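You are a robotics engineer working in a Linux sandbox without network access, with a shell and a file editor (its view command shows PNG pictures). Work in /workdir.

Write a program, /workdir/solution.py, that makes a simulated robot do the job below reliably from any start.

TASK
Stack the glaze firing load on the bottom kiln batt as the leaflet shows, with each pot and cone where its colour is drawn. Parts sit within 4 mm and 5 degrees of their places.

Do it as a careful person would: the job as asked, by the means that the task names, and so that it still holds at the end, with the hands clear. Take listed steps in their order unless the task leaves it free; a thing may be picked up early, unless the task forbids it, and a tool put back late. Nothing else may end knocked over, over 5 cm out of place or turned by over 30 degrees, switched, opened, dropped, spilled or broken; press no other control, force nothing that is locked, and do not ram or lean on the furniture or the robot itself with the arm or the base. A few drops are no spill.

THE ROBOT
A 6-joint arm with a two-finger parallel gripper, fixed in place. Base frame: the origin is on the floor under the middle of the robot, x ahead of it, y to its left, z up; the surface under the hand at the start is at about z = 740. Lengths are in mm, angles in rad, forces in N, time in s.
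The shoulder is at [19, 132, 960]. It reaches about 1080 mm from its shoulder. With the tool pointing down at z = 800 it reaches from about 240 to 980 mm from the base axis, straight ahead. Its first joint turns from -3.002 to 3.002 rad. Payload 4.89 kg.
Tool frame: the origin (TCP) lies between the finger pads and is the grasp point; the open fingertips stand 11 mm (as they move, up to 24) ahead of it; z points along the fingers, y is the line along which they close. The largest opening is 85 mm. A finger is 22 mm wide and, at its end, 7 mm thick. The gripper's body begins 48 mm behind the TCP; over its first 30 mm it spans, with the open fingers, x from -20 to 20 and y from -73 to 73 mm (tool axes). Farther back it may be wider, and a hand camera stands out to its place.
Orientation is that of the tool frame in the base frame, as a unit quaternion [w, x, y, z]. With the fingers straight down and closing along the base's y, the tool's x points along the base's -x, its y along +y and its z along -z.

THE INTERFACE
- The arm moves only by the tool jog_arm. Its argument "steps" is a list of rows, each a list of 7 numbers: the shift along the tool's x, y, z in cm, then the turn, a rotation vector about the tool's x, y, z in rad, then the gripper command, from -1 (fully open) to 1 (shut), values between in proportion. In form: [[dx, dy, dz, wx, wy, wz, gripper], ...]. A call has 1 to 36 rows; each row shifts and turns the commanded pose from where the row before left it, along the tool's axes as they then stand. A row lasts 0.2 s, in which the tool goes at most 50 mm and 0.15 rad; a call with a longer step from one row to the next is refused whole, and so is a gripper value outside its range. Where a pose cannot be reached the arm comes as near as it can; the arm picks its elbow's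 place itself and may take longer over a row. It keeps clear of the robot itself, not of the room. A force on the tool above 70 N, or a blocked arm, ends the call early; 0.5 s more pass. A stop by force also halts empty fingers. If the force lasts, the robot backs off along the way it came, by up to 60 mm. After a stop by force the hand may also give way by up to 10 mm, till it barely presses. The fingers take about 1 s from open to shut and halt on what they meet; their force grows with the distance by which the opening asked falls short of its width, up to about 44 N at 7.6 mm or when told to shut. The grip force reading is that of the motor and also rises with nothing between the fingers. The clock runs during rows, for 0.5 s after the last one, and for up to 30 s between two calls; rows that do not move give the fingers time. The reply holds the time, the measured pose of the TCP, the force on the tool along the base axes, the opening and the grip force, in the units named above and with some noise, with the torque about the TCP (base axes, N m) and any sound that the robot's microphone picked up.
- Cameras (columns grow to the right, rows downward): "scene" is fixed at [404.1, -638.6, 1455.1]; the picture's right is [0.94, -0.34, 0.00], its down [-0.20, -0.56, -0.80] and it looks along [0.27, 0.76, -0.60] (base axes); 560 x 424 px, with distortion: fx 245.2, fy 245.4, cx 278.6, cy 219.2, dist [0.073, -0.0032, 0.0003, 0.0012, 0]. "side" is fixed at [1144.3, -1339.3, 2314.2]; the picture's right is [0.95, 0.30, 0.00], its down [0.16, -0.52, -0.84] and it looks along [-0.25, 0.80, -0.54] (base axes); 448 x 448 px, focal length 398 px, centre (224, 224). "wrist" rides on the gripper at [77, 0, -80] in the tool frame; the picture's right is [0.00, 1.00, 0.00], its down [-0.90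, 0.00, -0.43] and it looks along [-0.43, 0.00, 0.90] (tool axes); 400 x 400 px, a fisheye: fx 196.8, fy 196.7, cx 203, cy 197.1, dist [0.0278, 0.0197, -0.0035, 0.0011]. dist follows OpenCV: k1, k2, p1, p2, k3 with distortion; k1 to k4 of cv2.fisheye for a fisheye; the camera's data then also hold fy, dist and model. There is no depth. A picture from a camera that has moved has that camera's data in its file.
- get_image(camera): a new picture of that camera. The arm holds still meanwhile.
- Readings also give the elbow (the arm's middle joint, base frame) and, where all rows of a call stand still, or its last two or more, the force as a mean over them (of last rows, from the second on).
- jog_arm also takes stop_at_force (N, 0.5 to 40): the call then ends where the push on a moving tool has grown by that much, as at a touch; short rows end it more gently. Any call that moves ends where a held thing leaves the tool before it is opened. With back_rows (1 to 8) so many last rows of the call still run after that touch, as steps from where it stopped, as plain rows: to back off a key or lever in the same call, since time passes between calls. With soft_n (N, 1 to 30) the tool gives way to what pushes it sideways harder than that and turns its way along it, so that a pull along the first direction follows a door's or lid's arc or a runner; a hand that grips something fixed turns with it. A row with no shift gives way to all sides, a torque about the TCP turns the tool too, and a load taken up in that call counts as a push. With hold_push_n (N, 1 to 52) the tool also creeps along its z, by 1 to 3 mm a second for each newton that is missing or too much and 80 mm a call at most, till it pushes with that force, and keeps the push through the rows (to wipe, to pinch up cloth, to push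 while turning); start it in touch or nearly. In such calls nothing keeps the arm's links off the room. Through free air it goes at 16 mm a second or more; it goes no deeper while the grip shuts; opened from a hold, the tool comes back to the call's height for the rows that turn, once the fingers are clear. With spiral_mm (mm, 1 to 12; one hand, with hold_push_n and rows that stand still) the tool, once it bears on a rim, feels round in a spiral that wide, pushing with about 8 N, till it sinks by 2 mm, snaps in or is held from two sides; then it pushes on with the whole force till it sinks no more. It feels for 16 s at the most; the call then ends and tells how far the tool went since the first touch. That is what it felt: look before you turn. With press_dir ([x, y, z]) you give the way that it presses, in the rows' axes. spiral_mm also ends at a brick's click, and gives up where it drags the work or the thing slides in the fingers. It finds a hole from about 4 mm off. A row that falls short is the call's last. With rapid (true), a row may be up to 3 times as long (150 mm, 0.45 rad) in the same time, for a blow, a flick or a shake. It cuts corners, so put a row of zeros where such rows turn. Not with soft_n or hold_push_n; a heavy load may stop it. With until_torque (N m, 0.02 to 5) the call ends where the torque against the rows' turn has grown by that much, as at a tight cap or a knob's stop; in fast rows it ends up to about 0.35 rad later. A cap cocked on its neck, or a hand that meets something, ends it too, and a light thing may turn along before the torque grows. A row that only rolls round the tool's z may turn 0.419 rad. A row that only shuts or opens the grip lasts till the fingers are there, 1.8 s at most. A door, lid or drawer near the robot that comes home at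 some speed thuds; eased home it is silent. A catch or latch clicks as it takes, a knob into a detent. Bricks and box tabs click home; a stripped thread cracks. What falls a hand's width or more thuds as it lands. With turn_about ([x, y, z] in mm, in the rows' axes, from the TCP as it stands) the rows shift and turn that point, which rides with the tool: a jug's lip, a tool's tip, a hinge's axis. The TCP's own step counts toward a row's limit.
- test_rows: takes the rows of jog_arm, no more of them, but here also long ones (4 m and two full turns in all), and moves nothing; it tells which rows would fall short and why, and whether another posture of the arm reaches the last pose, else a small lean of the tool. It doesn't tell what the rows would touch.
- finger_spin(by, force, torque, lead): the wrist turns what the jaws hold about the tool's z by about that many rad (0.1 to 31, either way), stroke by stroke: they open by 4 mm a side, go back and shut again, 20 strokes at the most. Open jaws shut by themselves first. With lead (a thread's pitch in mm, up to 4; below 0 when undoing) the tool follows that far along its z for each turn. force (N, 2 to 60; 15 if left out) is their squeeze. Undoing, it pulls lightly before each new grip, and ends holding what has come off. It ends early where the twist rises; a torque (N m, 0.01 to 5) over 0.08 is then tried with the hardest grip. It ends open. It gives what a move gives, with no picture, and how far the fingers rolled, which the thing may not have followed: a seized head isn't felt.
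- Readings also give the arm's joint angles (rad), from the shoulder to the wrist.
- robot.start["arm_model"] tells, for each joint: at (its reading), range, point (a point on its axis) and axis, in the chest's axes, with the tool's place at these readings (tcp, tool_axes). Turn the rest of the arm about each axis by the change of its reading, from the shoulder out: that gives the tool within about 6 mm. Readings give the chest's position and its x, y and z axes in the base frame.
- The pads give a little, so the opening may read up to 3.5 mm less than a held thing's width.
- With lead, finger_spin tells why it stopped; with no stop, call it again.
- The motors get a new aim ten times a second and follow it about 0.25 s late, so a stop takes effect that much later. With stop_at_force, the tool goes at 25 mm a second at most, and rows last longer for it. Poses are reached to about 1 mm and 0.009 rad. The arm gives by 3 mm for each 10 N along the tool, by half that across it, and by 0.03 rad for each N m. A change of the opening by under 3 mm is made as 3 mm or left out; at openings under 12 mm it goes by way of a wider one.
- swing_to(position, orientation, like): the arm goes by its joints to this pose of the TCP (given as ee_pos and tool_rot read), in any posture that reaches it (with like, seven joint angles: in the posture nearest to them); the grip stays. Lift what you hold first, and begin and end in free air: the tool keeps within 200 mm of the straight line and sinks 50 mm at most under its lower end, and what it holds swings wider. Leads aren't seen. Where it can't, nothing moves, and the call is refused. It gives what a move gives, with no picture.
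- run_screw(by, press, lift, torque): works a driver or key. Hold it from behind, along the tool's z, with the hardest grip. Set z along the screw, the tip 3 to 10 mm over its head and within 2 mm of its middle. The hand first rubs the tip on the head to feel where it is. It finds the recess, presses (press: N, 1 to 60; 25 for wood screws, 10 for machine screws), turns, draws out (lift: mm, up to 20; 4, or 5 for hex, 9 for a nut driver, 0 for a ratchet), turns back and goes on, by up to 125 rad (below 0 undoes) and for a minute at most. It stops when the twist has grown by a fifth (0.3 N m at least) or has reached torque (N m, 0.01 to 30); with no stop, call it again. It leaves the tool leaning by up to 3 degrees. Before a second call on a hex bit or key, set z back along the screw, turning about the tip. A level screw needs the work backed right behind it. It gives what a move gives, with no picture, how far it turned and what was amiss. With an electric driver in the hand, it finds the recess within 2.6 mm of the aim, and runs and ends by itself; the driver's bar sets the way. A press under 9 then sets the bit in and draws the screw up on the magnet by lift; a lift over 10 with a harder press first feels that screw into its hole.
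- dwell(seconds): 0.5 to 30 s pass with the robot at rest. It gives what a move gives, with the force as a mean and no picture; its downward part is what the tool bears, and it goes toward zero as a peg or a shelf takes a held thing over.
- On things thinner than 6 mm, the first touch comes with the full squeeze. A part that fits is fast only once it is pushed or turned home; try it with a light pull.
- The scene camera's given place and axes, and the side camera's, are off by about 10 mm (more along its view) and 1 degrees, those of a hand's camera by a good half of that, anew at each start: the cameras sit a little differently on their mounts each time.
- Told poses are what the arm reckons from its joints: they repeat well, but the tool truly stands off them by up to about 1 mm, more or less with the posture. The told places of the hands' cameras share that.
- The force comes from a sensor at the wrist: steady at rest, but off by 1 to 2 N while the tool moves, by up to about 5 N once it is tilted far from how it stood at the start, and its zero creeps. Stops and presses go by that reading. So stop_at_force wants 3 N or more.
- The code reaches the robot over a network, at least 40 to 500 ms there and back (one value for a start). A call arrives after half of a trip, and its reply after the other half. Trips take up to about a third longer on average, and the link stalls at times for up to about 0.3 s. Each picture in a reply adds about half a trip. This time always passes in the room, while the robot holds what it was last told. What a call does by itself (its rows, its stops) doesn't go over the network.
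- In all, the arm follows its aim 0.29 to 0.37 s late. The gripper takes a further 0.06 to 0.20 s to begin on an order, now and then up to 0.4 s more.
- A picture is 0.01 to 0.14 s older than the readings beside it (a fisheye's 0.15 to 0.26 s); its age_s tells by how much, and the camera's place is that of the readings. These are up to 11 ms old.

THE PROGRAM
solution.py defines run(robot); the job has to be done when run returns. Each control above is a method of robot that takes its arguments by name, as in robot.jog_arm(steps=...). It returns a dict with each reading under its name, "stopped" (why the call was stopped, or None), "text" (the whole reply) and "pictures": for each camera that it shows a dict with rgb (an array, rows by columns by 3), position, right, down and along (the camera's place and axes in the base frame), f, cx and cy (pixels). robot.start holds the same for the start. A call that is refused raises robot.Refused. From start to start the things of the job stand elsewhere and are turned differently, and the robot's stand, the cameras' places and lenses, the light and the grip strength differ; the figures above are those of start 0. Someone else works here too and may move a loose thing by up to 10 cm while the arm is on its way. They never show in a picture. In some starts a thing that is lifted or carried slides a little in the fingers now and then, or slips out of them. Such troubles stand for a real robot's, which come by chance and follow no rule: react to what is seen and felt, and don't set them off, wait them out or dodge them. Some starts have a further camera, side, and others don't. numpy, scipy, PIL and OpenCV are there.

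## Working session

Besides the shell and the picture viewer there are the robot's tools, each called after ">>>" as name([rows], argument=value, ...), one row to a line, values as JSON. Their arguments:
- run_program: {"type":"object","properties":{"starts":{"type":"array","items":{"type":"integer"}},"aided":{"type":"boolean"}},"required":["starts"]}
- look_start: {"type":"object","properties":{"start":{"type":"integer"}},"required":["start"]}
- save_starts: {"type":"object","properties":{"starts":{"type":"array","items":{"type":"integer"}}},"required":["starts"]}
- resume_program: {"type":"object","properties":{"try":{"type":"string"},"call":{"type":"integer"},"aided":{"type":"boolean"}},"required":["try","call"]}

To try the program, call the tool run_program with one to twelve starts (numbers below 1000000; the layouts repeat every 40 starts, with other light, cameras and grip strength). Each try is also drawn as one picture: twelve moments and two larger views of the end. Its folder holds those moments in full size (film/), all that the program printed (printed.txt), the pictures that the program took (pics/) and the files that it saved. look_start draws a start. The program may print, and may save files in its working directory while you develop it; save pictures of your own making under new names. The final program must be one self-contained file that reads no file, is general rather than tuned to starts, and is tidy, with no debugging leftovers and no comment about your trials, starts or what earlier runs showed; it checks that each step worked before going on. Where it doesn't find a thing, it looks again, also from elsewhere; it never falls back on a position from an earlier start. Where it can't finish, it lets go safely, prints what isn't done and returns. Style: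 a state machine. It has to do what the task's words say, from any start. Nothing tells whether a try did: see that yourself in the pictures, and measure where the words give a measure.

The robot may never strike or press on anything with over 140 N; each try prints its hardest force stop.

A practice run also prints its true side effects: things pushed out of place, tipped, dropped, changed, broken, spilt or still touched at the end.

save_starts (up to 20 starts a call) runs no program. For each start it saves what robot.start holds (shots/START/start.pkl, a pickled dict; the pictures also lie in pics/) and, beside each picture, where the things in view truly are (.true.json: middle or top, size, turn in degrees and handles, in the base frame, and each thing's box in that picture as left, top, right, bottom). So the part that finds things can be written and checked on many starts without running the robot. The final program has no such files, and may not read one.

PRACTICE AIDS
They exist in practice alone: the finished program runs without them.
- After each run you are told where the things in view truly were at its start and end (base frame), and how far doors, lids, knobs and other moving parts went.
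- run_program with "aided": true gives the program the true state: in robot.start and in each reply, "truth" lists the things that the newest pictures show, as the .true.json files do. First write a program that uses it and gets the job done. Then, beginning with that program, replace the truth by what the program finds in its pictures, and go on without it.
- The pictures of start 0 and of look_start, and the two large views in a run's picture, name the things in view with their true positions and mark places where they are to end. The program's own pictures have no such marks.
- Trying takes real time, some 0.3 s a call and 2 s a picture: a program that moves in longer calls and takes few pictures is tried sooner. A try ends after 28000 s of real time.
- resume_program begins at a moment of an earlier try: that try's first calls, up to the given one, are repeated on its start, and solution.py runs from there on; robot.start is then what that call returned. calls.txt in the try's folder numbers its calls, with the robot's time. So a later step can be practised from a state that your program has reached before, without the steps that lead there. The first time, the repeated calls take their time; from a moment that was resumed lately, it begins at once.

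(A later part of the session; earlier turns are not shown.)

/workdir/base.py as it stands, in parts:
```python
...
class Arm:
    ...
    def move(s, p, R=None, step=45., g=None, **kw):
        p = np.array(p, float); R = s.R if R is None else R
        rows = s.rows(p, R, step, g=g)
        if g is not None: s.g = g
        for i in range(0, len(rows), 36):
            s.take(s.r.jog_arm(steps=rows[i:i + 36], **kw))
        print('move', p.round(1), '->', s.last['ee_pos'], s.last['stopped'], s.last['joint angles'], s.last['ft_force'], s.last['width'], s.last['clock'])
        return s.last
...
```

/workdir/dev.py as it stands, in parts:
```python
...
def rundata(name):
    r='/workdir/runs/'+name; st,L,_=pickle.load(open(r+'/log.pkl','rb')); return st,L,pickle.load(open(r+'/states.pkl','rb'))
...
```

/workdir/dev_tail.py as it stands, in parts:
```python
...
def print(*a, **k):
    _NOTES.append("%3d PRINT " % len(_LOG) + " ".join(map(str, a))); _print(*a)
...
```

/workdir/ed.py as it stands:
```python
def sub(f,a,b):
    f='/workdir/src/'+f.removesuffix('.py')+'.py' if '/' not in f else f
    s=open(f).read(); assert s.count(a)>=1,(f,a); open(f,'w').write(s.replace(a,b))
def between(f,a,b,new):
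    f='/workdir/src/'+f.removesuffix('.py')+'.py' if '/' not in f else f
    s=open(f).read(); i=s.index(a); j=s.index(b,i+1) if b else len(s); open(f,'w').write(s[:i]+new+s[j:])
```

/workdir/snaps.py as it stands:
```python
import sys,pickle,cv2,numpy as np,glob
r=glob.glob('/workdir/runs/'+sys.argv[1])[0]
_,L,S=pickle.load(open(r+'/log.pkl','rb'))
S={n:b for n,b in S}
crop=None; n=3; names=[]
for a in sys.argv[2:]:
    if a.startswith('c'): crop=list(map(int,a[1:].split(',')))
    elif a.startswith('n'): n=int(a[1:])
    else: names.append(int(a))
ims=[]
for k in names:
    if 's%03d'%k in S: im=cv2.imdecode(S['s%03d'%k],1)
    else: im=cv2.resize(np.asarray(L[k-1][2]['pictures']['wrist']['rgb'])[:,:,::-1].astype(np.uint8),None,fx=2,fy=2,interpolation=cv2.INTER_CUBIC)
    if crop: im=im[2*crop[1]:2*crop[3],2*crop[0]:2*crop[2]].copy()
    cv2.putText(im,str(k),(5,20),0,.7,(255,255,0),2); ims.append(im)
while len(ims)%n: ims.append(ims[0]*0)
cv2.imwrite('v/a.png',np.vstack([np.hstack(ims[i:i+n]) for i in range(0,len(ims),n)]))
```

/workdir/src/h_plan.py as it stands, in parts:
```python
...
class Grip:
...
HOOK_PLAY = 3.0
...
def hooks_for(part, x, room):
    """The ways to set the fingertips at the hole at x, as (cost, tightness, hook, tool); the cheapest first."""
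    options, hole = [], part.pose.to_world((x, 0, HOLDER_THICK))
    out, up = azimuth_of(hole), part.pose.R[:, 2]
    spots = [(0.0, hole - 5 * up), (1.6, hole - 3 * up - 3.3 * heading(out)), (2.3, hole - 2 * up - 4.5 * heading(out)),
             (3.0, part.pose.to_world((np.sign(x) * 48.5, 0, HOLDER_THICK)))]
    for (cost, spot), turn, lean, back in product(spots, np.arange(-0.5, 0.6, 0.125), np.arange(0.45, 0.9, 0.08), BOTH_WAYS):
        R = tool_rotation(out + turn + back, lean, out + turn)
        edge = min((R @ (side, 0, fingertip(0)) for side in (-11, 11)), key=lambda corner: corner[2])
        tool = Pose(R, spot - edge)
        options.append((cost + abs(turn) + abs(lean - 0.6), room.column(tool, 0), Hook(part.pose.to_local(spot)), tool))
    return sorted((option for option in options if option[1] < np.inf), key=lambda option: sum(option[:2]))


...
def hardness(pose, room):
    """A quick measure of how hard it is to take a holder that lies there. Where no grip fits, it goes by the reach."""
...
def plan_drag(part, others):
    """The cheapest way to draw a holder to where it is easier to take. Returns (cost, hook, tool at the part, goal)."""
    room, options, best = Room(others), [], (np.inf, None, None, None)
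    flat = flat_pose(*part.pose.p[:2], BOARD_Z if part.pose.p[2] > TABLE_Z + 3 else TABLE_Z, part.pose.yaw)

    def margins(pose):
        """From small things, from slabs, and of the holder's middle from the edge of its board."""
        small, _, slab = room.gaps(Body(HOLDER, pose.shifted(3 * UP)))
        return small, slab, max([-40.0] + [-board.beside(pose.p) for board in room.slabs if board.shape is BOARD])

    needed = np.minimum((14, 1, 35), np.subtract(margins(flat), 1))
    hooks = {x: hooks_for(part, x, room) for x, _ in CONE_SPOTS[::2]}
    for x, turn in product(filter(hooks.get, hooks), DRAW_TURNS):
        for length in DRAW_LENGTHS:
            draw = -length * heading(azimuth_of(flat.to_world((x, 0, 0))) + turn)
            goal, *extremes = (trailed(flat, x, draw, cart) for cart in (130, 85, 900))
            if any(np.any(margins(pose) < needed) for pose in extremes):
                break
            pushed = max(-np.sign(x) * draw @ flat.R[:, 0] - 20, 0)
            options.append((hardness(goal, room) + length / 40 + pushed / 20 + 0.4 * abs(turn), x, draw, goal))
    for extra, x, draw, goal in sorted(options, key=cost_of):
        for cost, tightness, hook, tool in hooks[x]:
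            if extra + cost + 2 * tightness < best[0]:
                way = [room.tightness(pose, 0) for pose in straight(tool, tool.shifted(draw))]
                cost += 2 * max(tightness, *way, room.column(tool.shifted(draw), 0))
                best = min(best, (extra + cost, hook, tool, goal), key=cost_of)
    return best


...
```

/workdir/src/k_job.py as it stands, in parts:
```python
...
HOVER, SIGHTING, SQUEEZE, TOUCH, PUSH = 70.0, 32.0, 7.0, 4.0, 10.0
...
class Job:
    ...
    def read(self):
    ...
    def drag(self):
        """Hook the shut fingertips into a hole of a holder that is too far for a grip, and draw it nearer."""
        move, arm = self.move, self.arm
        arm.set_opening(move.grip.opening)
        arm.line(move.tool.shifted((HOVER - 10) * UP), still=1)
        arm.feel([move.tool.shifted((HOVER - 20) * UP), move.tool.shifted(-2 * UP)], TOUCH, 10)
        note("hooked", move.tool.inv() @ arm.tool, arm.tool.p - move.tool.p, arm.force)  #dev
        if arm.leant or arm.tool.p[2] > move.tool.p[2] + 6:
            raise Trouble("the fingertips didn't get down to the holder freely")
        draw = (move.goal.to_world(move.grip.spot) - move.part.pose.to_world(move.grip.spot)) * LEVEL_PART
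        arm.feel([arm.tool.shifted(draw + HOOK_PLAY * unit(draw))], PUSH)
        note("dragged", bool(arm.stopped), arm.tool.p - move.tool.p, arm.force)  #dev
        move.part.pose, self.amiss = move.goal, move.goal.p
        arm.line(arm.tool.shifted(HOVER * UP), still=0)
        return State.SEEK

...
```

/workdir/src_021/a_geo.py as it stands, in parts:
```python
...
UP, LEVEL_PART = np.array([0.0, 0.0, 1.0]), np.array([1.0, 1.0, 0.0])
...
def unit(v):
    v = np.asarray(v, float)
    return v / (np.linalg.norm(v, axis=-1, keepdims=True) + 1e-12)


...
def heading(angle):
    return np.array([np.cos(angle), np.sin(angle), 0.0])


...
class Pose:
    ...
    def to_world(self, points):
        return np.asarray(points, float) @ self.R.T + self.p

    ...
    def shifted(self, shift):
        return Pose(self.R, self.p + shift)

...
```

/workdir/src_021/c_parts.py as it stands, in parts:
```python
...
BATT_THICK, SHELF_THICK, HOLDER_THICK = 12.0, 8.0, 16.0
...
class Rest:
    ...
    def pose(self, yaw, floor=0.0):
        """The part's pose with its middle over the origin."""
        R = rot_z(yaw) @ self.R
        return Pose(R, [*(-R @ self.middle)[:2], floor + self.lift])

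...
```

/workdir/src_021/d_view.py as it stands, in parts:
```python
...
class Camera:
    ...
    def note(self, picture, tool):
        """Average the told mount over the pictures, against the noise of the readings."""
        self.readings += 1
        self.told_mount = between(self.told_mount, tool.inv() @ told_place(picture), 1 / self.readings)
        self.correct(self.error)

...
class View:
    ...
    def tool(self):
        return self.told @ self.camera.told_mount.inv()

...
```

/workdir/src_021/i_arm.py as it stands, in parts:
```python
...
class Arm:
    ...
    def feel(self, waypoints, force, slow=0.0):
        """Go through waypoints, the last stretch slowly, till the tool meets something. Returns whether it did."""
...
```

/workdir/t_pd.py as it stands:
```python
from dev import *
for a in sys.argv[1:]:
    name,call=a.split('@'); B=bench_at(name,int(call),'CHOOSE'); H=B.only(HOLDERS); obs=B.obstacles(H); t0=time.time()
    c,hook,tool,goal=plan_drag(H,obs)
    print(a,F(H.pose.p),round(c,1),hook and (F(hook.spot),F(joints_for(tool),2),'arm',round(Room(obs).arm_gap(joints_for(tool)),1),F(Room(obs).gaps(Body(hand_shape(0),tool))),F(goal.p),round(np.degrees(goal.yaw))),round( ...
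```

```bash
cd /workdir && export OMP_NUM_THREADS=1 OPENBLAS_NUM_THREADS=1 && python - <<'E'
from ed import *
sub('h_plan','''    spots = [(0.0, hole - 5 * up), (1.6, hole - 3 * up - 3.3 * heading(out)), (2.3, hole - 2 * up - 4.5 * heading(out)),
             (3.0, part.pose.to_world((np.sign(x) * 48.5, 0, HOLDER_THICK)))]
''','''    spots = [(0.0, hole - 5 * up), (1.0, hole - 2 * up - 4.5 * heading(out)), (1.6, hole + x / 2.9 * part.pose.R[:, 0])]
''')
sub('h_plan','''            if any(np.any(margins(pose) < needed) for pose in extremes):
                break
            pushed = max(-np.sign(x) * draw @ flat.R[:, 0] - 20, 0)
            options.append((hardness(goal, room) + length / 40 + pushed / 20 + 0.4 * abs(turn), x, draw, goal))
''','''            left = np.min([margins(pose) for pose in extremes], axis=0)
            if np.any(left < needed):
                break
            pushed = max(-np.sign(x) * draw @ flat.R[:, 0] - 20, 0)
            cost = length / 40 + pushed / 20 + 0.4 * abs(turn) + 2 * np.exp(-left[0] / 5)
            options.append((cost + hardness(goal, room), x, draw, goal))
''')
sub('k_job','''        arm.feel([move.tool.shifted((HOVER - 20) * UP), move.tool.shifted(-2 * UP)], TOUCH, 10)
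        note("hooked"''','''        touched = arm.feel([move.tool.shifted((HOVER - 20) * UP), move.tool.shifted(-2 * UP)], TOUCH, 10)
        note("hooked"''')
sub('k_job','''shifted(draw + HOOK_PLAY * unit(draw))]''','''shifted(draw + HOOK_PLAY * unit(draw) - 0.8 * touched * UP)]''')
E
python t_pd.py 021_start1128@210 021_start1146@197 021_start1146@210 021_start1146@264 021_start1138@200 021_start1141@195
awk '/plan step 8/{f=1} f' runs/021_start1141/notes.txt | grep -v "== \|track" | cut -c1-200 | head -90
```

```text
021_start1128@210 [995.7, 428.3, 749.0] 8.0 ([48.4, 0.0, 16.0], [0.26, 1.22, 0.76, 2.49, 1.42, -0.26], 'arm', 8.4, [16.3, 40.0, 16.0], [976.4, 385.2, 749.0], -145) 2
021_start1146@197 [958.0, 424.6, 749.0] 22.3 ([-36.0, 0.0, 11.0], [0.21, 1.23, 0.78, 2.58, 1.32, 2.76], 'arm', 9.3, [20.3, 40.0, 11.0], [941.8, 339.9, 749.0], 90) 3
021_start1146@210 [945.5, 361.5, 749.0] 8.0 ([-36.0, 0.0, 11.0], [0.15, 1.16, 0.84, 2.38, 1.33, 2.61], 'arm', 36.2, [11.9, 40.0, 11.0], [930.2, 340.3, 749.0], 86) 6
021_start1146@264 [915.2, 276.4, 752.8] 3.8 ([-36.0, -0.0, 11.0], [0.04, 1.01, 1.19, 2.65, 1.28, 2.6], 'arm', 29.5, [16.6, 40.0, 14.5], [915.4, 264.4, 749.0], 93) 3
021_start1138@200 [439.7, 946.5, 749.0] 7.4 ([48.4, -0.0, 16.0], [1.07, 1.23, 0.79, 2.62, 1.49, -0.12], 'arm', 12.7, [17.0, 40.0, 16.0], [459.9, 912.0, 749.0], -140) 2
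021_start1141@195 [936.7, 509.6, 749.0] 14.3 ([-48.4, -0.0, 16.0], [0.29, 1.25, 0.79, 2.71, 1.37, 2.89], 'arm', 4.1, [37.6, 40.0, 16.0], [901.7, 484.3, 749.0], 82) 2
273 1219 plan step 8: white cone at [0.0, 0.0] on the holder <846.4 382.7 749.0 y101.2 t0.0> 2.54 (15.00 None 0.00 4.00 0.00 5.24 [0.30 1.14 0.70 1.85 1.57 -0.42])
275 1229 locate [1.10 1.16 -0.00] 0.78 0.96 79 (0.97 0.95)
278 1239 gripped <0.1 -0.4 0.8 y-0.4 t0.4> [-0.90 0.30 -0.10] 13.50 26.00
282 1252 in hand True [0.58 0.24 0.00] 0.07 0.60 24 13.50
284 1257 in hand True [0.09 -0.02 0.01] -0.14 0.78 28 13.50
285 1268 probe 0 True [0.15 -0.19 0.67] [-0.30 0.30 1.20]
288 1275 check <-0.6 -0.2 0.0 y-119.7 t0.0> 0.80 79
288 1278 plan step 8: grey cone at [36.0, 0.0] on the holder <835.5 441.3 749.0 y-22.0 t0.0> 2.72 (15.00 None 0.00 4.00 0.14 1.05 [0.36 1.10 0.82 2.06 1.53 -0.30])
290 1285 locate [1.62 1.34 -0.00] 0.73 0.90 79 (0.99 0.91)
293 1294 gripped <0.3 0.3 -0.5 y-0.0 t0.1> [-0.80 0.00 0.50] 13.50 23.60
297 1308 in hand True [-0.11 0.31 -0.01] 0.03 0.74 34 13.50
299 1315 in hand True [0.11 -0.07 -0.00] 0.01 0.66 29 13.50
301 1331 probe 0 True [-0.14 -0.07 0.05] [-0.60 -0.30 0.80]
304 1338 check <-0.5 -0.0 0.0 y120.2 t0.0> 0.65 79
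304 1340 plan step 8: red cone at [-36.0, 0.0] on the holder <824.6 500.3 749.0 y101.3 t0.0> 2.94 (15.00 None 0.00 4.00 -0.14 1.05 [0.46 1.22 0.58 1.89 1.67 -2.36])
306 1348 locate [-0.61 1.12 0.00] 0.73 1.00 74 (1.00)
309 1356 gripped <0.5 -0.2 -0.4 y0.0 t0.5> [-0.90 -0.30 0.20] 13.50 26.80
313 1373 in hand True [-1.03 -0.51 -0.00] -0.42 0.70 19 13.50
315 1379 in hand True [0.05 -0.00 0.01] -0.16 0.71 20 13.50
316 1386 probe 0 True [-0.20 0.33 12.18] [-0.30 0.00 1.00]
319 1393 in hand True [-0.36 -0.05 0.00] -0.23 0.76 20 13.50
322 1404 probe 1 True [0.65 -0.16 12.05] [-0.70 0.50 1.00]
325 1412 in hand True [0.15 0.07 0.00] -0.03 0.74 20 13.50
329 1425 probe 2 True [0.75 -0.17 12.05] [0.00 -0.10 1.00]
334 1438 probe 3 True [0.45 1.43 12.15] [0.10 0.20 1.10]
339 1451 probe 4 True [0.05 0.83 12.15] [-0.90 0.70 0.70]
342 1462 probe 5 True [-1.15 -0.47 11.95] [0.10 0.50 0.60]
345 1474 probe 6 True [-0.65 -0.87 12.15] [-0.10 0.50 0.40]
348 1485 probe 7 True [0.65 -0.97 11.95] [0.10 0.40 1.00]
351 1493 in hand True [-0.25 0.15 -0.00] -0.04 0.74 19 13.50
353 1504 probe 8 True [2.44 0.28 10.12] [-0.20 0.60 1.40]
356 1515 probe 9 True [1.74 0.98 9.32] [-0.40 0.30 -0.50]
361 1531 probe 10 True [1.14 2.18 9.62] [-0.30 0.60 0.00]
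365 1549 probe 11 True [-0.06 2.08 0.22] [0.10 0.60 0.90]
368 1557 check <0.2 -0.2 -0.0 y120.0 t0.0> 0.56 67
380 1591 review step 6: pink pot at [-66.0, 36.0] on the shelf <0.9 -0.2 0.0 y2.8 t0.0> 0.66 651
380 1591 review step 6: green pot at [66.0, 36.0] on the shelf <0.7 -0.0 0.0 y1.8 t0.0> 0.66 674
380 1592 review step 7: terracotta holder at [0.0, -48.0] on the shelf <5.7 -1.3 0.0 y1.8 t0.0> 0.62 1026
380 1592 plan step 7: terracotta holder at [0.0, -48.0] on the shelf <799.2 185.0 825.6 y-178.4 t0.0> 0.73 (2.00 None 0.00 7.00 0.00 3.14 [0.07 0.77 1.25 2.02 1.57 0.04])
382 1600 locate [0.41 -0.06 0.00] 0.71 0.81 141 (0.82 0.95 0.95 0.89)
385 1615 gripped <0.5 0.1 -0.0 y-0.1 t0.5> [-0.40 0.10 0.60] 28.10 25.40
388 1633 nudged [-0.03 0.66 0.61]
391 1642 check <0.5 -2.6 0.0 y0.9 t0.0> 0.69 143
391 1642 plan step 7: terracotta holder at [0.0, -48.0] on the shelf <804.5 186.1 825.6 y-179.3 t0.0> 0.72 (2.00 None 0.00 7.00 0.00 3.14 [0.07 0.79 1.22 2.01 1.57 0.06])
393 1645 locate [-0.22 0.01 0.00] 0.70 0.84 144 (0.83 0.86 0.60 0.84)
396 1661 gripped <0.2 0.4 0.3 y-0.0 t0.4> [-0.60 0.30 0.40] 28.10 26.20
397 1669 nudged [0.10 -0.12 0.50]
400 1677 check <-0.0 0.4 -0.0 y0.2 t0.0> 0.72 144
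412 1719 review step 6: pink pot at [-66.0, 36.0] on the shelf <1.1 -0.2 0.0 y0.2 t0.0> 0.66 649
412 1719 review step 6: green pot at [66.0, 36.0] on the shelf <0.8 -0.1 0.0 y5.9 t0.0> 0.63 675
412 1720 review step 7: terracotta holder at [0.0, -48.0] on the shelf <0.1 0.1 0.0 y0.3 t0.0> 0.66 1056
412 1720 review step 8: red cone at [-36.0, 0.0] on the holder <0.5 -0.1 -0.0 y-4.1 t0.3> 0.63 354
412 1721 review step 8: white cone at [0.0, 0.0] on the holder <-0.1 -0.0 -0.0 y-2.1 t0.3> 0.56 376
412 1721 review step 8: grey cone at [36.0, 0.0] on the holder <0.3 -0.1 -0.0 y-4.0 t0.3> 0.60 362
413 PRINT The load is stacked.
```

```bash
cd /workdir && export OMP_NUM_THREADS=1 OPENBLAS_NUM_THREADS=1 && python - <<'E'
from dev import *
st,L,S=rundata('021_start1141'); last=None
for i in range(262,414):
    n,k,o=L[i-1]
    t=[(t['name'][:5],t['centre'],t['yaw'],t['tilt']) for t in o.get('truth',[]) if 'cone' in t['name']]
    if t!=last: print(i,n,o.get('ee_pos'),o.get('width'),t)
    last=t
E
awk '$1>=262 && $1<=368' runs/021_start1141/notes.txt | grep "track\|check" | cut -c1-120;  python snaps.py 021_start1141 313 315 319 325 351 368 n3 c100,100,300,300
```

```text
262 get_image None None [('cone ', [633.0, -313.0, 748.0], 152.0, 0), ('red f', [828.0, 501.0, 779.0], 100.0, 0), ('white', [850.0, 383.0, 779.0], 100.0, 0)]
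265 jog_arm [631.8, -312.0, 766.1] 28.1 [('cone ', [633.0, -313.0, 748.0], 151.0, 0), ('red f', [828.0, 501.0, 779.0], 100.0, 0), ('white', [850.0, 383.0, 779.0], 100.0, 0)]
266 jog_arm [631.6, -312.1, 786.2] 28.1 [('cone ', [633.0, -313.0, 768.0], 151.0, 0), ('red f', [828.0, 501.0, 779.0], 100.0, 0), ('white', [850.0, 383.0, 779.0], 100.0, 0)]
267 jog_arm [632.3, -312.4, 835.5] 28.1 [('cone ', [633.0, -313.0, 817.0], 151.0, 0), ('red f', [828.0, 501.0, 779.0], 100.0, 0), ('white', [850.0, 383.0, 779.0], 100.0, 0)]
268 jog_arm [805.0, 184.5, 883.8] 28.1 [('cone ', [806.0, 184.0, 866.0], 180.0, 1), ('red f', [828.0, 501.0, 779.0], 100.0, 0), ('white', [850.0, 383.0, 779.0], 100.0, 0)]
270 jog_arm [804.0, 183.1, 852.1] 28.1 [('cone ', [805.0, 183.0, 834.0], 180.0, 0), ('red f', [828.0, 501.0, 779.0], 100.0, 0), ('white', [850.0, 383.0, 779.0], 100.0, 0)]
278 jog_arm [846.2, 385.0, 787.7] 13.5 [('cone ', [805.0, 183.0, 834.0], 180.0, 0), ('red f', [828.0, 501.0, 779.0], 100.0, 0), ('white', [849.0, 384.0, 779.0], 105.0, 0)]
279 jog_arm [846.1, 385.1, 808.4] 13.5 [('cone ', [805.0, 183.0, 834.0], 180.0, 0), ('red f', [828.0, 501.0, 779.0], 100.0, 0), ('white', [849.0, 384.0, 799.0], 105.0, 0)]
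280 jog_arm [845.9, 385.1, 857.9] 13.5 [('cone ', [805.0, 183.0, 834.0], 180.0, 0), ('red f', [828.0, 501.0, 779.0], 100.0, 0), ('white', [849.0, 384.0, 849.0], 105.0, 0)]
281 jog_arm [803.1, 186.2, 913.1] 13.5 [('cone ', [805.0, 183.0, 834.0], 180.0, 0), ('red f', [828.0, 501.0, 779.0], 100.0, 0), ('white', [804.0, 183.0, 904.0], 60.0, 0)]
283 jog_arm [804.7, 185.2, 886.4] 13.5 [('cone ', [805.0, 183.0, 834.0], 180.0, 0), ('red f', [828.0, 501.0, 779.0], 100.0, 0), ('white', [806.0, 182.0, 878.0], 60.0, 1)]
285 jog_arm [804.7, 185.5, 868.9] 13.5 [('cone ', [805.0, 183.0, 834.0], 180.0, 0), ('red f', [828.0, 501.0, 779.0], 100.0, 0), ('white', [806.0, 182.0, 860.0], 60.0, 1)]
286 jog_arm [804.7, 185.5, 868.9] 21.1 [('cone ', [805.0, 183.0, 834.0], 180.0, 0), ('red f', [828.0, 501.0, 779.0], 100.0, 0), ('white', [806.0, 182.0, 860.0], 60.0, 0)]
301 jog_arm [766.2, 185.6, 870.8] 13.5 [('cone ', [804.0, 183.0, 834.0], 180.0, 0), ('red f', [828.0, 501.0, 779.0], 100.0, 0), ('white', [805.0, 182.0, 860.0], 60.0, 0)]
309 jog_arm [822.3, 499.7, 790.3] 13.5 [('cone ', [804.0, 183.0, 834.0], 180.0, 0), ('red f', [828.0, 502.0, 779.0], 103.0, 1), ('white', [805.0, 182.0, 860.0], 60.0, 0)]
310 jog_arm [822.1, 499.6, 809.7] 13.5 [('cone ', [804.0, 183.0, 834.0], 180.0, 0), ('red f', [828.0, 502.0, 799.0], 103.0, 1), ('white', [805.0, 182.0, 860.0], 60.0, 0)]
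311 jog_arm [821.7, 500.7, 860.1] 13.5 [('cone ', [804.0, 183.0, 834.0], 180.0, 0), ('red f', [828.0, 502.0, 849.0], 103.0, 1), ('white', [805.0, 182.0, 860.0], 60.0, 0)]
312 jog_arm [841.2, 186.1, 916.0] 13.5 [('cone ', [804.0, 183.0, 834.0], 180.0, 0), ('red f', [836.0, 183.0, 905.0], -61.0, 1), ('white', [805.0, 182.0, 860.0], 60.0, 0)]
314 jog_arm [839.3, 186.1, 889.0] 13.5 [('cone ', [804.0, 183.0, 834.0], 180.0, 0), ('red f', [834.0, 183.0, 878.0], -61.0, 1), ('white', [805.0, 182.0, 860.0], 60.0, 0)]
316 jog_arm [839.2, 186.2, 883.1] 13.5 [('cone ', [804.0, 183.0, 834.0], 180.0, 0), ('red f', [834.0, 183.0, 872.0], -61.0, 1), ('white', [805.0, 182.0, 860.0], 60.0, 0)]
317 jog_arm [839.2, 186.1, 886.2] 13.5 [('cone ', [804.0, 183.0, 834.0], 180.0, 0), ('red f', [834.0, 183.0, 875.0], -61.0, 1), ('white', [805.0, 182.0, 860.0], 60.0, 0)]
318 jog_arm [839.9, 185.4, 914.2] 13.5 [('cone ', [804.0, 183.0, 834.0], 180.0, 0), ('red f', [835.0, 182.0, 903.0], -61.0, 1), ('white', [805.0, 182.0, 860.0], 60.0, 0)]
320 jog_arm [838.2, 187.5, 886.1] 13.5 [('cone ', [804.0, 183.0, 834.0], 180.0, 0), ('red f', [833.0, 184.0, 875.0], -61.0, 1), ('white', [805.0, 182.0, 860.0], 60.0, 0)]
321 jog_arm [839.3, 186.4, 886.2] 13.5 [('cone ', [804.0, 183.0, 834.0], 180.0, 0), ('red f', [834.0, 183.0, 875.0], -61.0, 1), ('white', [805.0, 182.0, 860.0], 60.0, 0)]
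322 jog_arm [839.7, 186.5, 883.0] 13.5 [('cone ', [804.0, 183.0, 834.0], 180.0, 0), ('red f', [835.0, 183.0, 872.0], -61.0, 1), ('white', [805.0, 182.0, 860.0], 60.0, 0)]
323 jog_arm [839.4, 186.5, 886.3] 13.5 [('cone ', [804.0, 183.0, 834.0], 180.0, 0), ('red f', [835.0, 183.0, 875.0], -61.0, 1), ('white', [805.0, 182.0, 860.0], 60.0, 0)]
324 jog_arm [839.5, 186.7, 888.6] 13.5 [('cone ', [804.0, 183.0, 834.0], 180.0, 0), ('red f', [835.0, 183.0, 878.0], -60.0, 2), ('white', [805.0, 182.0, 860.0], 60.0, 0)]
326 jog_arm [840.4, 185.8, 885.4] 13.5 [('cone ', [804.0, 183.0, 834.0], 180.0, 0), ('red f', [835.0, 182.0, 874.0], -60.0, 2), ('white', [805.0, 182.0, 860.0], 60.0, 0)]
327 jog_arm [841.0, 186.7, 886.6] 13.5 [('cone ', [804.0, 183.0, 834.0], 180.0, 0), ('red f', [836.0, 183.0, 875.0], -60.0, 2), ('white', [805.0, 182.0, 860.0], 60.0, 0)]
328 jog_arm [840.2, 186.3, 885.4] 13.5 [('cone ', [804.0, 183.0, 834.0], 180.0, 0), ('red f', [835.0, 183.0, 875.0], -60.0, 2), ('white', [805.0, 182.0, 860.0], 60.0, 0)]
329 jog_arm [840.4, 186.1, 883.0] 13.5 [('cone ', [804.0, 183.0, 834.0], 180.0, 0), ('red f', [835.0, 183.0, 872.0], -60.0, 2), ('white', [805.0, 182.0, 860.0], 60.0, 0)]
330 jog_arm [840.3, 186.4, 885.8] 13.5 [('cone ', [804.0, 183.0, 834.0], 180.0, 0), ('red f', [835.0, 183.0, 875.0], -60.0, 2), ('white', [805.0, 182.0, 860.0], 60.0, 0)]
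331 jog_arm [840.9, 187.0, 885.9] 13.5 [('cone ', [804.0, 183.0, 834.0], 180.0, 0), ('red f', [836.0, 184.0, 875.0], -60.0, 2), ('white', [805.0, 182.0, 860.0], 60.0, 0)]
332 jog_arm [839.5, 186.8, 885.9] 13.5 [('cone ', [804.0, 183.0, 834.0], 180.0, 0), ('red f', [834.0, 184.0, 875.0], -60.0, 2), ('white', [805.0, 182.0, 860.0], 60.0, 0)]
333 jog_arm [840.1, 187.9, 885.9] 13.5 [('cone ', [804.0, 183.0, 834.0], 180.0, 0), ('red f', [835.0, 184.0, 875.0], -60.0, 2), ('white', [805.0, 182.0, 860.0], 60.0, 0)]
334 jog_arm [840.1, 187.7, 883.1] 13.5 [('cone ', [804.0, 183.0, 834.0], 180.0, 0), ('red f', [835.0, 184.0, 872.0], -60.0, 2), ('white', [805.0, 182.0, 860.0], 60.0, 0)]
335 jog_arm [840.3, 187.6, 886.0] 13.5 [('cone ', [804.0, 183.0, 834.0], 180.0, 0), ('red f', [835.0, 184.0, 875.0], -60.0, 2), ('white', [805.0, 182.0, 860.0], 60.0, 0)]
336 jog_arm [839.6, 187.0, 885.9] 13.5 [('cone ', [804.0, 183.0, 834.0], 180.0, 0), ('red f', [835.0, 183.0, 875.0], -60.0, 2), ('white', [805.0, 182.0, 860.0], 60.0, 0)]
337 jog_arm [838.8, 187.8, 886.0] 13.5 [('cone ', [804.0, 183.0, 834.0], 180.0, 0), ('red f', [834.0, 184.0, 875.0], -60.0, 2), ('white', [805.0, 182.0, 860.0], 60.0, 0)]
338 jog_arm [839.4, 187.0, 886.1] 13.5 [('cone ', [804.0, 183.0, 834.0], 180.0, 0), ('red f', [835.0, 183.0, 875.0], -60.0, 2), ('white', [805.0, 182.0, 860.0], 60.0, 0)]
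339 jog_arm [839.7, 187.1, 883.1] 13.5 [('cone ', [805.0, 183.0, 834.0], 180.0, 0), ('red f', [835.0, 184.0, 872.0], -60.0, 2), ('white', [805.0, 182.0, 860.0], 60.0, 0)]
340 jog_arm [839.5, 187.0, 886.0] 13.5 [('cone ', [805.0, 183.0, 834.0], 180.0, 0), ('red f', [834.0, 184.0, 875.0], -60.0, 2), ('white', [805.0, 182.0, 860.0], 60.0, 0)]
341 jog_arm [838.2, 186.0, 886.0] 13.5 [('cone ', [805.0, 183.0, 834.0], 180.0, 0), ('red f', [833.0, 182.0, 875.0], -60.0, 2), ('white', [805.0, 182.0, 860.0], 60.0, 0)]
342 jog_arm [838.5, 185.8, 882.9] 13.5 [('cone ', [805.0, 183.0, 834.0], 180.0, 0), ('red f', [833.0, 182.0, 872.0], -60.0, 2), ('white', [805.0, 182.0, 860.0], 60.0, 0)]
343 jog_arm [838.3, 186.1, 886.0] 13.5 [('cone ', [805.0, 183.0, 834.0], 180.0, 0), ('red f', [833.0, 182.0, 875.0], -60.0, 2), ('white', [805.0, 182.0, 860.0], 60.0, 0)]
344 jog_arm [839.0, 185.2, 885.8] 13.5 [('cone ', [805.0, 183.0, 834.0], 180.0, 0), ('red f', [834.0, 182.0, 875.0], -60.0, 2), ('white', [805.0, 182.0, 860.0], 60.0, 0)]
345 jog_arm [839.0, 185.4, 883.1] 13.5 [('cone ', [805.0, 183.0, 834.0], 180.0, 0), ('red f', [834.0, 182.0, 872.0], -60.0, 2), ('white', [805.0, 182.0, 860.0], 60.0, 0)]
346 jog_arm [839.0, 185.5, 885.9] 13.5 [('cone ', [805.0, 183.0, 834.0], 180.0, 0), ('red f', [834.0, 182.0, 875.0], -60.0, 2), ('white', [805.0, 182.0, 860.0], 60.0, 0)]
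347 jog_arm [840.3, 185.5, 885.5] 13.5 [('cone ', [805.0, 183.0, 834.0], 180.0, 0), ('red f', [835.0, 182.0, 874.0], -60.0, 2), ('white', [805.0, 182.0, 860.0], 60.0, 0)]
348 jog_arm [840.3, 185.3, 882.9] 13.5 [('cone ', [805.0, 183.0, 834.0], 180.0, 0), ('red f', [835.0, 182.0, 872.0], -60.0, 2), ('white', [805.0, 182.0, 860.0], 60.0, 0)]
349 jog_arm [840.4, 185.5, 886.0] 13.5 [('cone ', [805.0, 183.0, 834.0], 180.0, 0), ('red f', [835.0, 182.0, 875.0], -60.0, 2), ('white', [805.0, 182.0, 860.0], 60.0, 0)]
350 jog_arm [839.7, 185.9, 914.9] 13.5 [('cone ', [805.0, 183.0, 834.0], 180.0, 0), ('red f', [835.0, 182.0, 904.0], -60.0, 2), ('white', [805.0, 182.0, 860.0], 60.0, 0)]
352 jog_arm [841.1, 186.2, 885.6] 13.5 [('cone ', [805.0, 183.0, 834.0], 180.0, 0), ('red f', [836.0, 183.0, 875.0], -60.0, 2), ('white', [805.0, 182.0, 860.0], 60.0, 0)]
353 jog_arm [841.6, 186.1, 881.1] 13.5 [('cone ', [803.0, 183.0, 834.0], -180.0, 0), ('red f', [836.0, 183.0, 870.0], -60.0, 2), ('white', [804.0, 183.0, 860.0], 60.0, 0)]
354 jog_arm [841.5, 186.1, 885.9] 13.5 [('cone ', [803.0, 183.0, 834.0], -180.0, 0), ('red f', [836.0, 183.0, 875.0], -60.0, 2), ('white', [804.0, 183.0, 860.0], 60.0, 0)]
356 jog_arm [840.9, 186.8, 880.3] 13.5 [('cone ', [802.0, 184.0, 834.0], -179.0, 0), ('red f', [836.0, 183.0, 870.0], -60.0, 2), ('white', [803.0, 183.0, 860.0], 61.0, 0)]
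357 jog_arm [840.8, 186.7, 886.1] 13.5 [('cone ', [802.0, 184.0, 834.0], -179.0, 0), ('red f', [836.0, 183.0, 875.0], -60.0, 2), ('white', [803.0, 183.0, 860.0], 61.0, 0)]
358 jog_arm [839.3, 188.2, 886.1] 13.5 [('cone ', [802.0, 184.0, 834.0], -179.0, 0), ('red f', [834.0, 185.0, 875.0], -60.0, 2), ('white', [803.0, 183.0, 860.0], 61.0, 0)]
359 jog_arm [840.0, 187.2, 885.9] 13.5 [('cone ', [802.0, 184.0, 834.0], -179.0, 0), ('red f', [835.0, 184.0, 875.0], -60.0, 2), ('white', [803.0, 183.0, 860.0], 61.0, 0)]
361 jog_arm [840.3, 188.0, 880.6] 13.5 [('cone ', [801.0, 184.0, 834.0], -178.0, 0), ('red f', [835.0, 184.0, 870.0], -60.0, 2), ('white', [803.0, 184.0, 860.0], 62.0, 0)]
362 jog_arm [840.3, 187.6, 885.5] 13.5 [('cone ', [801.0, 184.0, 834.0], -178.0, 0), ('red f', [835.0, 184.0, 875.0], -60.0, 2), ('white', [803.0, 184.0, 860.0], 62.0, 0)]
363 jog_arm [838.0, 188.4, 886.0] 13.5 [('cone ', [801.0, 184.0, 834.0], -178.0, 0), ('red f', [833.0, 185.0, 875.0], -60.0, 2), ('white', [803.0, 184.0, 860.0], 62.0, 0)]
364 jog_arm [838.9, 187.8, 885.8] 13.5 [('cone ', [801.0, 184.0, 834.0], -178.0, 0), ('red f', [834.0, 184.0, 875.0], -60.0, 2), ('white', [803.0, 184.0, 860.0], 62.0, 0)]
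365 jog_arm [839.1, 187.9, 871.2] 13.5 [('cone ', [801.0, 184.0, 834.0], -178.0, 0), ('red f', [834.0, 184.0, 860.0], -60.0, 2), ('white', [802.0, 183.0, 860.0], 62.0, 0)]
366 jog_arm [839.0, 187.9, 871.1] 21.1 [('cone ', [801.0, 184.0, 834.0], -178.0, 0), ('red f', [833.0, 184.0, 860.0], -60.0, 0), ('white', [802.0, 183.0, 860.0], 62.0, 0)]
385 jog_arm [799.1, 185.0, 851.5] 28.1 [('cone ', [800.0, 185.0, 834.0], -178.0, 0), ('red f', [833.0, 185.0, 860.0], -61.0, 0), ('white', [802.0, 184.0, 860.0], 62.0, 0)]
386 jog_arm [805.3, 183.7, 851.7] 28.1 [('cone ', [806.0, 184.0, 834.0], 180.0, 1), ('red f', [839.0, 182.0, 860.0], -63.0, 1), ('white', [808.0, 182.0, 860.0], 60.0, 1)]
387 jog_arm [804.5, 183.0, 851.6] 28.1 [('cone ', [806.0, 183.0, 834.0], 180.0, 1), ('red f', [838.0, 182.0, 860.0], -63.0, 1), ('white', [807.0, 182.0, 860.0], 60.0, 1)]
388 jog_arm [804.6, 184.3, 852.1] 28.1 [('cone ', [805.0, 184.0, 835.0], -180.0, 1), ('red f', [838.0, 183.0, 861.0], -62.0, 1), ('white', [807.0, 183.0, 861.0], 61.0, 1)]
389 jog_arm [804.5, 184.3, 852.1] 40.3 [('cone ', [806.0, 186.0, 834.0], -179.0, 0), ('red f', [839.0, 185.0, 860.0], -65.0, 0), ('white', [807.0, 185.0, 860.0], 58.0, 0)]
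396 jog_arm [804.1, 186.5, 851.2] 28.1 [('cone ', [806.0, 186.0, 834.0], -179.0, 0), ('red f', [839.0, 186.0, 860.0], -64.0, 0), ('white', [807.0, 185.0, 860.0], 58.0, 0)]
397 jog_arm [804.8, 183.3, 851.7] 28.1 [('cone ', [806.0, 183.0, 834.0], 180.0, 0), ('red f', [839.0, 182.0, 860.0], -65.0, 0), ('white', [808.0, 182.0, 860.0], 57.0, 0)]
398 jog_arm [804.8, 183.2, 851.7] 40.9 [('cone ', [806.0, 183.0, 834.0], -180.0, 0), ('red f', [839.0, 182.0, 860.0], -65.0, 0), ('white', [808.0, 182.0, 860.0], 57.0, 0)]
269 1190 track shelf <0.2 0.3 0.0 y0.0 t0.0> 0.78 231
273 1215 track shelf <-0.1 -0.0 0.0 y0.0 t0.0> 0.83 354
273 1215 check <1.1 0.2 -0.0 y-180.0 t0.0> 0.82 169
282 1252 track holder <0.0 -0.2 -0.0 y-0.1 t0.0> 0.81 108
284 1257 track holder <0.1 0.1 -0.0 y-0.1 t0.0> 0.78 86
288 1275 track holder <0.1 -0.2 -0.0 y0.1 t0.0> 0.74 152
288 1275 check <-0.6 -0.2 0.0 y-119.7 t0.0> 0.80 79
297 1308 track holder <0.1 0.1 -0.0 y-0.0 t0.0> 0.83 78
299 1315 track holder <-0.5 -0.1 -0.0 y0.1 t0.0> 0.74 60
304 1338 track holder <0.6 -0.2 -0.0 y-0.1 t0.0> 0.69 139
304 1338 check <-0.5 -0.0 0.0 y120.2 t0.0> 0.65 79
313 1373 track holder <0.6 0.2 0.0 y0.0 t0.0> 0.71 135
315 1379 track holder <-0.3 0.3 0.0 y-0.1 t0.0> 0.72 110
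319 1393 track holder <0.1 -0.4 0.0 y0.1 t0.0> 0.72 131
325 1412 track holder <-0.3 0.0 -0.0 y0.1 t0.0> 0.68 109
351 1493 track holder <0.2 0.2 0.0 y-0.1 t0.0> 0.74 129
368 1557 track holder <3.6 -1.4 -0.0 y1.9 t0.0> 0.70 142
368 1557 check <0.2 -0.2 -0.0 y120.0 t0.0> 0.56 67
```

View /workdir/v/a.png

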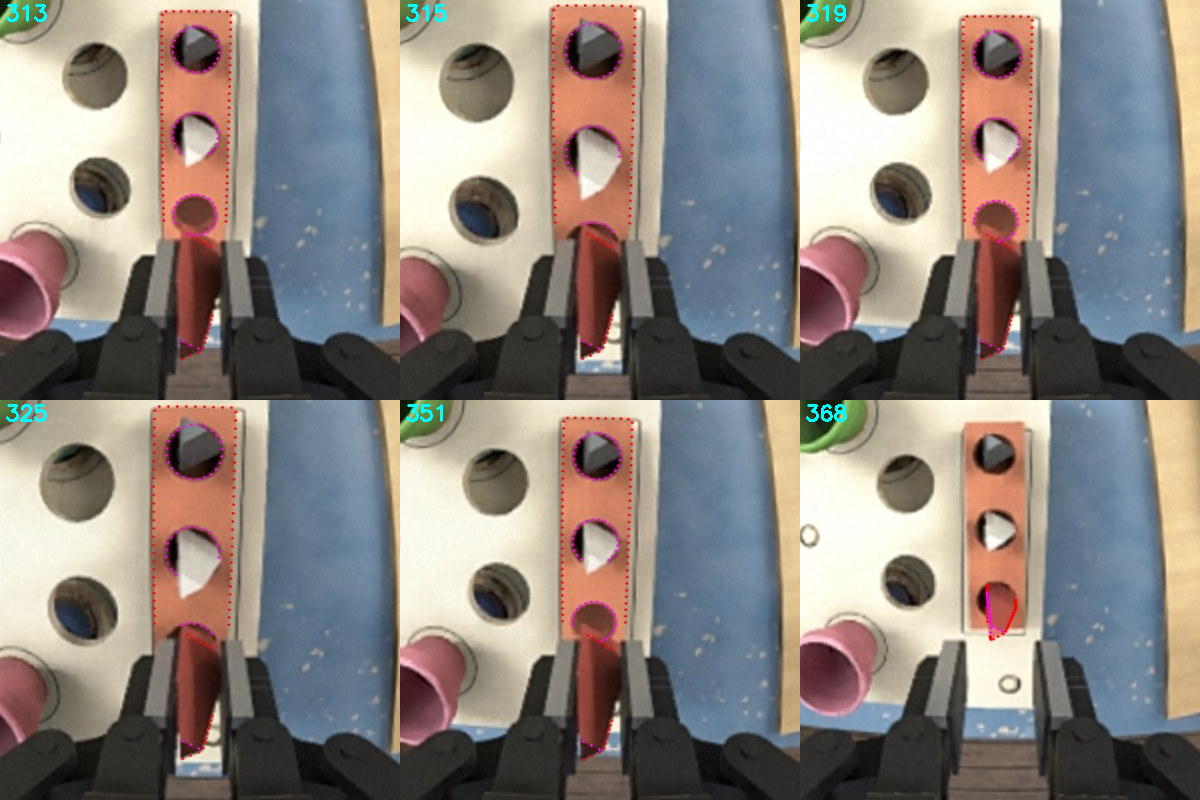

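```bash
cd /workdir && export OMP_NUM_THREADS=1 OPENBLAS_NUM_THREADS=1 && cat > t_probe.py <<'E'
import sys,re,glob
for r in sys.argv[1:]:
    try: T=open(r+'/notes.txt').read().split('== CHOOSE')
    except: continue
    out=[]
    for blk in T:
        m=re.findall(r'plan step 8: (\w+) cone.*?\(([-\d.]+) None [-\d.]+ [-\d.]+ ([-\d.]+)',blk)
        p=re.findall(r'probe (\d+)',blk)
        if m and p:
            h=re.findall(r'in hand \w+ \[([-\d.]+) ([-\d.]+) [-\d.]+\] [-\d.]+ [-\d.]+ (\d+)',blk)
            out.append('%s L%+.2f n%d x%+.1f s%s'%(m[-1][0][0],float(m[-1][2]),len(p),sum(float(a[0]) for a in h),h[0][2]))
    print(r[5:],' | '.join(out))
E
python t_probe.py runs/01[6-9]_* runs/02*; sed -n '/^def find_in_hand/,/^$/p' src/g_search.py src/f_fit.py; grep -n "FIRM\|SLID" src/*.py | head
```

```text
016_start20 w L+0.00 n1 x+0.3 s25 | g L+0.00 n1 x+0.1 s25 | r L+0.00 n1 x+0.3 s27
016_start24 w L+0.00 n1 x+0.8 s25 | g L+0.00 n1 x-0.4 s25 | r L+0.00 n1 x-0.5 s24
016_start28 w L+0.00 n1 x+1.2 s25 | g L+0.00 n1 x+0.3 s25 | r L+0.00 n1 x+0.7 s24
016_start31 w L+0.00 n1 x+0.4 s36 | g L+0.00 n1 x-0.0 s33 | r L+0.00 n1 x+0.3 s35
016_start34 w L+0.00 n1 x+1.3 s29 | r L+0.14 n1 x-0.1 s30 | g L+0.00 n1 x-0.3 s38
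016_start35 w L+0.00 n1 x+0.7 s24 | g L+0.14 n18 x-4.4 s38 | r L+0.14 n1 x+0.7 s39 | g L+0.00 n1 x+0.4 s34
016_start39 w L+0.00 n1 x+1.1 s27 | g L+0.00 n1 x+1.8 s24 | r L+0.14 n1 x+1.2 s39
016_start41 w L+0.00 n1 x+0.2 s25 | g L+0.00 n1 x+0.6 s26 | r L+0.14 n1 x+0.4 s31
017_start120 g L+0.00 n1 x-1.3 s33 | r L+0.00 n1 x-0.2 s35 | w L+0.00 n1 x-0.5 s28
017_start122 
017_start123 w L+0.00 n1 x+0.6 s31 | g L+0.00 n1 x+0.1 s23
017_start125 w L+0.00 n1 x+2.4 s26 | g L+0.00 n1 x+0.9 s25
017_start126 w L+0.00 n1 x+1.1 s24 | r L+0.14 n1 x+0.4 s28
017_start128 w L+0.14 n1 x+0.3 s32 | g L+0.28 n2 x+0.7 s38
017_start129 w L+0.00 n1 x+1.3 s25 | r L+0.14 n1 x+0.7 s36 | g L+0.00 n1 x+1.2 s27
017_start131 w L+0.00 n1 x+1.4 s27 | g L+0.00 n1 x+0.1 s23
018_start1002 
018_start1003 w L+0.00 n1 x+1.5 s28 | r L+0.14 n18 x-0.6 s41
018_start1008 g L+0.28 n1 x+0.4 s36 | r L+0.42 n1 x-0.4 s37
018_start1015 g L+0.14 n1 x-0.2 s29 | r L+0.14 n1 x+1.0 s35
018_start1018 w L+0.00 n1 x-0.4 s29 | g L+0.14 n1 x+0.7 s35 | r L+0.00 n1 x+1.2 s28
018_start1021 w L+0.00 n1 x-0.2 s33 | g L+0.00 n1 x-0.2 s33
018_start1026 w L+0.00 n1 x+0.7 s23 | g L+0.00 n1 x+0.4 s23
018_start1036 w L+0.14 n1 x-0.1 s36 | g L+0.14 n1 x+0.5 s31
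019_start1040 w L+0.00 n1 x+1.5 s32 | g L+0.00 n1 x+0.7 s27 | r L+0.00 n1 x-0.1 s26
019_start1042 w L+0.14 n1 x+0.1 s31 | r L+0.42 n1 x+0.2 s43 | g L+0.28 n1 x+0.1 s36
019_start1043 w L+0.00 n1 x+0.5 s25 | g L-0.14 n1 x-1.3 s31 | r L+0.14 n2 x-0.4 s38
019_start1044 w L+0.00 n1 x+0.9 s24 | g L+0.00 n1 x+1.4 s24 | r L+0.00 n1 x-2.0 s22
019_start1046 w L+0.00 n1 x+0.7 s33 | g L+0.00 n1 x-0.1 s29 | r L+0.14 n1 x-0.3 s33
019_start1055 w L+0.14 n1 x+0.8 s28 | g L+0.28 n1 x+0.4 s35 | r L+0.28 n1 x+1.6 s42
019_start1067 w L+0.00 n1 x+0.4 s30 | g L+0.00 n1 x+0.1 s23 | r L+0.00 n1 x-0.4 s23
019_start1069 w L+0.00 n1 x+0.8 s28 | g L+0.00 n1 x-0.2 s27 | r L+0.14 n1 x+0.4 s36
020_start1083 w L+0.00 n1 x+0.5 s25 | g L+0.00 n1 x+0.5 s26 | r L-0.14 n1 x+0.4 s21
020_start1085 w L+0.00 n1 x-0.8 s25 | g L+0.00 n1 x-0.3 s25 | r L+0.14 n1 x-2.6 s31
020_start1088 w L+0.14 n1 x-0.5 s40 | g L+0.28 n3 x+1.1 s36 | r L+0.42 n1 x+0.3 s39
020_start1089 w L+0.00 n1 x-0.2 s27 | g L+0.00 n1 x-0.7 s29 | r L+0.14 n1 x+0.7 s36
020_start1093 w L+0.00 n1 x+0.6 s24 | g L+0.00 n1 x+1.2 s23 | r L+0.00 n1 x+1.0 s23
020_start1095 w L+0.14 n1 x+0.3 s33 | g L+0.42 n1 x-0.3 s39 | r L+0.42 n1 x-0.6 s39
020_start1101 w L+0.00 n1 x+0.2 s25 | g L+0.14 n1 x+0.1 s30 | r L+0.14 n1 x+0.4 s27
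020_start1106 
021_start1128 
021_start1131 w L+0.00 n1 x+1.4 s24 | r L+0.00 n1 x+0.0 s28 | g L+0.00 n2 x+0.1 s28
021_start1138 w L+0.00 n1 x+0.9 s28 | g L+0.14 n1 x-0.2 s32 | r L+0.14 n1 x-0.6 s33
021_start1141 w L+0.00 n1 x+0.7 s24 | g L+0.14 n1 x+0.0 s34 | r L-0.14 n12 x-1.4 s19
021_start1146 
021_start1155 w L+0.00 n1 x+1.6 s35 | g L+0.14 n1 x-0.3 s30 | r L+0.14 n1 x-0.5 s32
021_start1156 w L+0.14 n1 x-0.8 s27 | r L+0.28 n1 x+1.0 s37 | g L+0.14 n1 x+1.5 s30
021_start1186 w L+0.00 n1 x+1.4 s26 | g L+0.14 n1 x-0.6 s29 | r L+0.14 n1 x-0.3 s30
022_start1128 w L+0.14 n1 x+0.6 s30 | g L-0.14 n1 x-2.3 s21 | r L+0.42 n1 x+0.5 s45
def find_in_hand(part, view, holds, others):
    """The held part as the view shows it: in one of the holds that it had, unless it has plainly slid or swung."""
    tool = view.tool
    pads, across = tool.to_world((0, 0, fingertip(view.opening) - 9)), tool.R[:, 1]

src/g_search.py:6:FIRM, SLID = np.array([1.2, 0.5, 0.15, 0.01, 0.01, 0.02]), np.array([2.5, 0.5, 2.5, 0.02, 0.1, 0.03])
src/g_search.py:8:SLIDES = [(0, down) for down in range(-4, 25, 4)] + [(ahead, down) for ahead in (-12, -6, 6, 12) for down in (0, 7)]
src/g_search.py:208:    last = part.copy(tool @ holds[-1], FIRM)
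src/g_search.py:212:    fits = [(fitted(tool @ hold, FIRM, reaches), (tool @ hold).to_world(part.shape.middle))
src/g_search.py:216:                    SLID, (5, 3, 2, 1.5, 1.5)) for swing in SWINGS for ahead, down in SLIDES]
src/k_job.py:107:        note("in hand", seen.give is FIRM, view.tool.to_local(seen.centre) - move.hold.to_world(part.shape.middle), (view.tool.R.T @ rotvec(seen.pose.R @ expected.R.T))[1] * 57.3, seen.support, seen.seen, self.arm.width)  #dev
src/k_job.py:108:        if seen.give is SLID:
```

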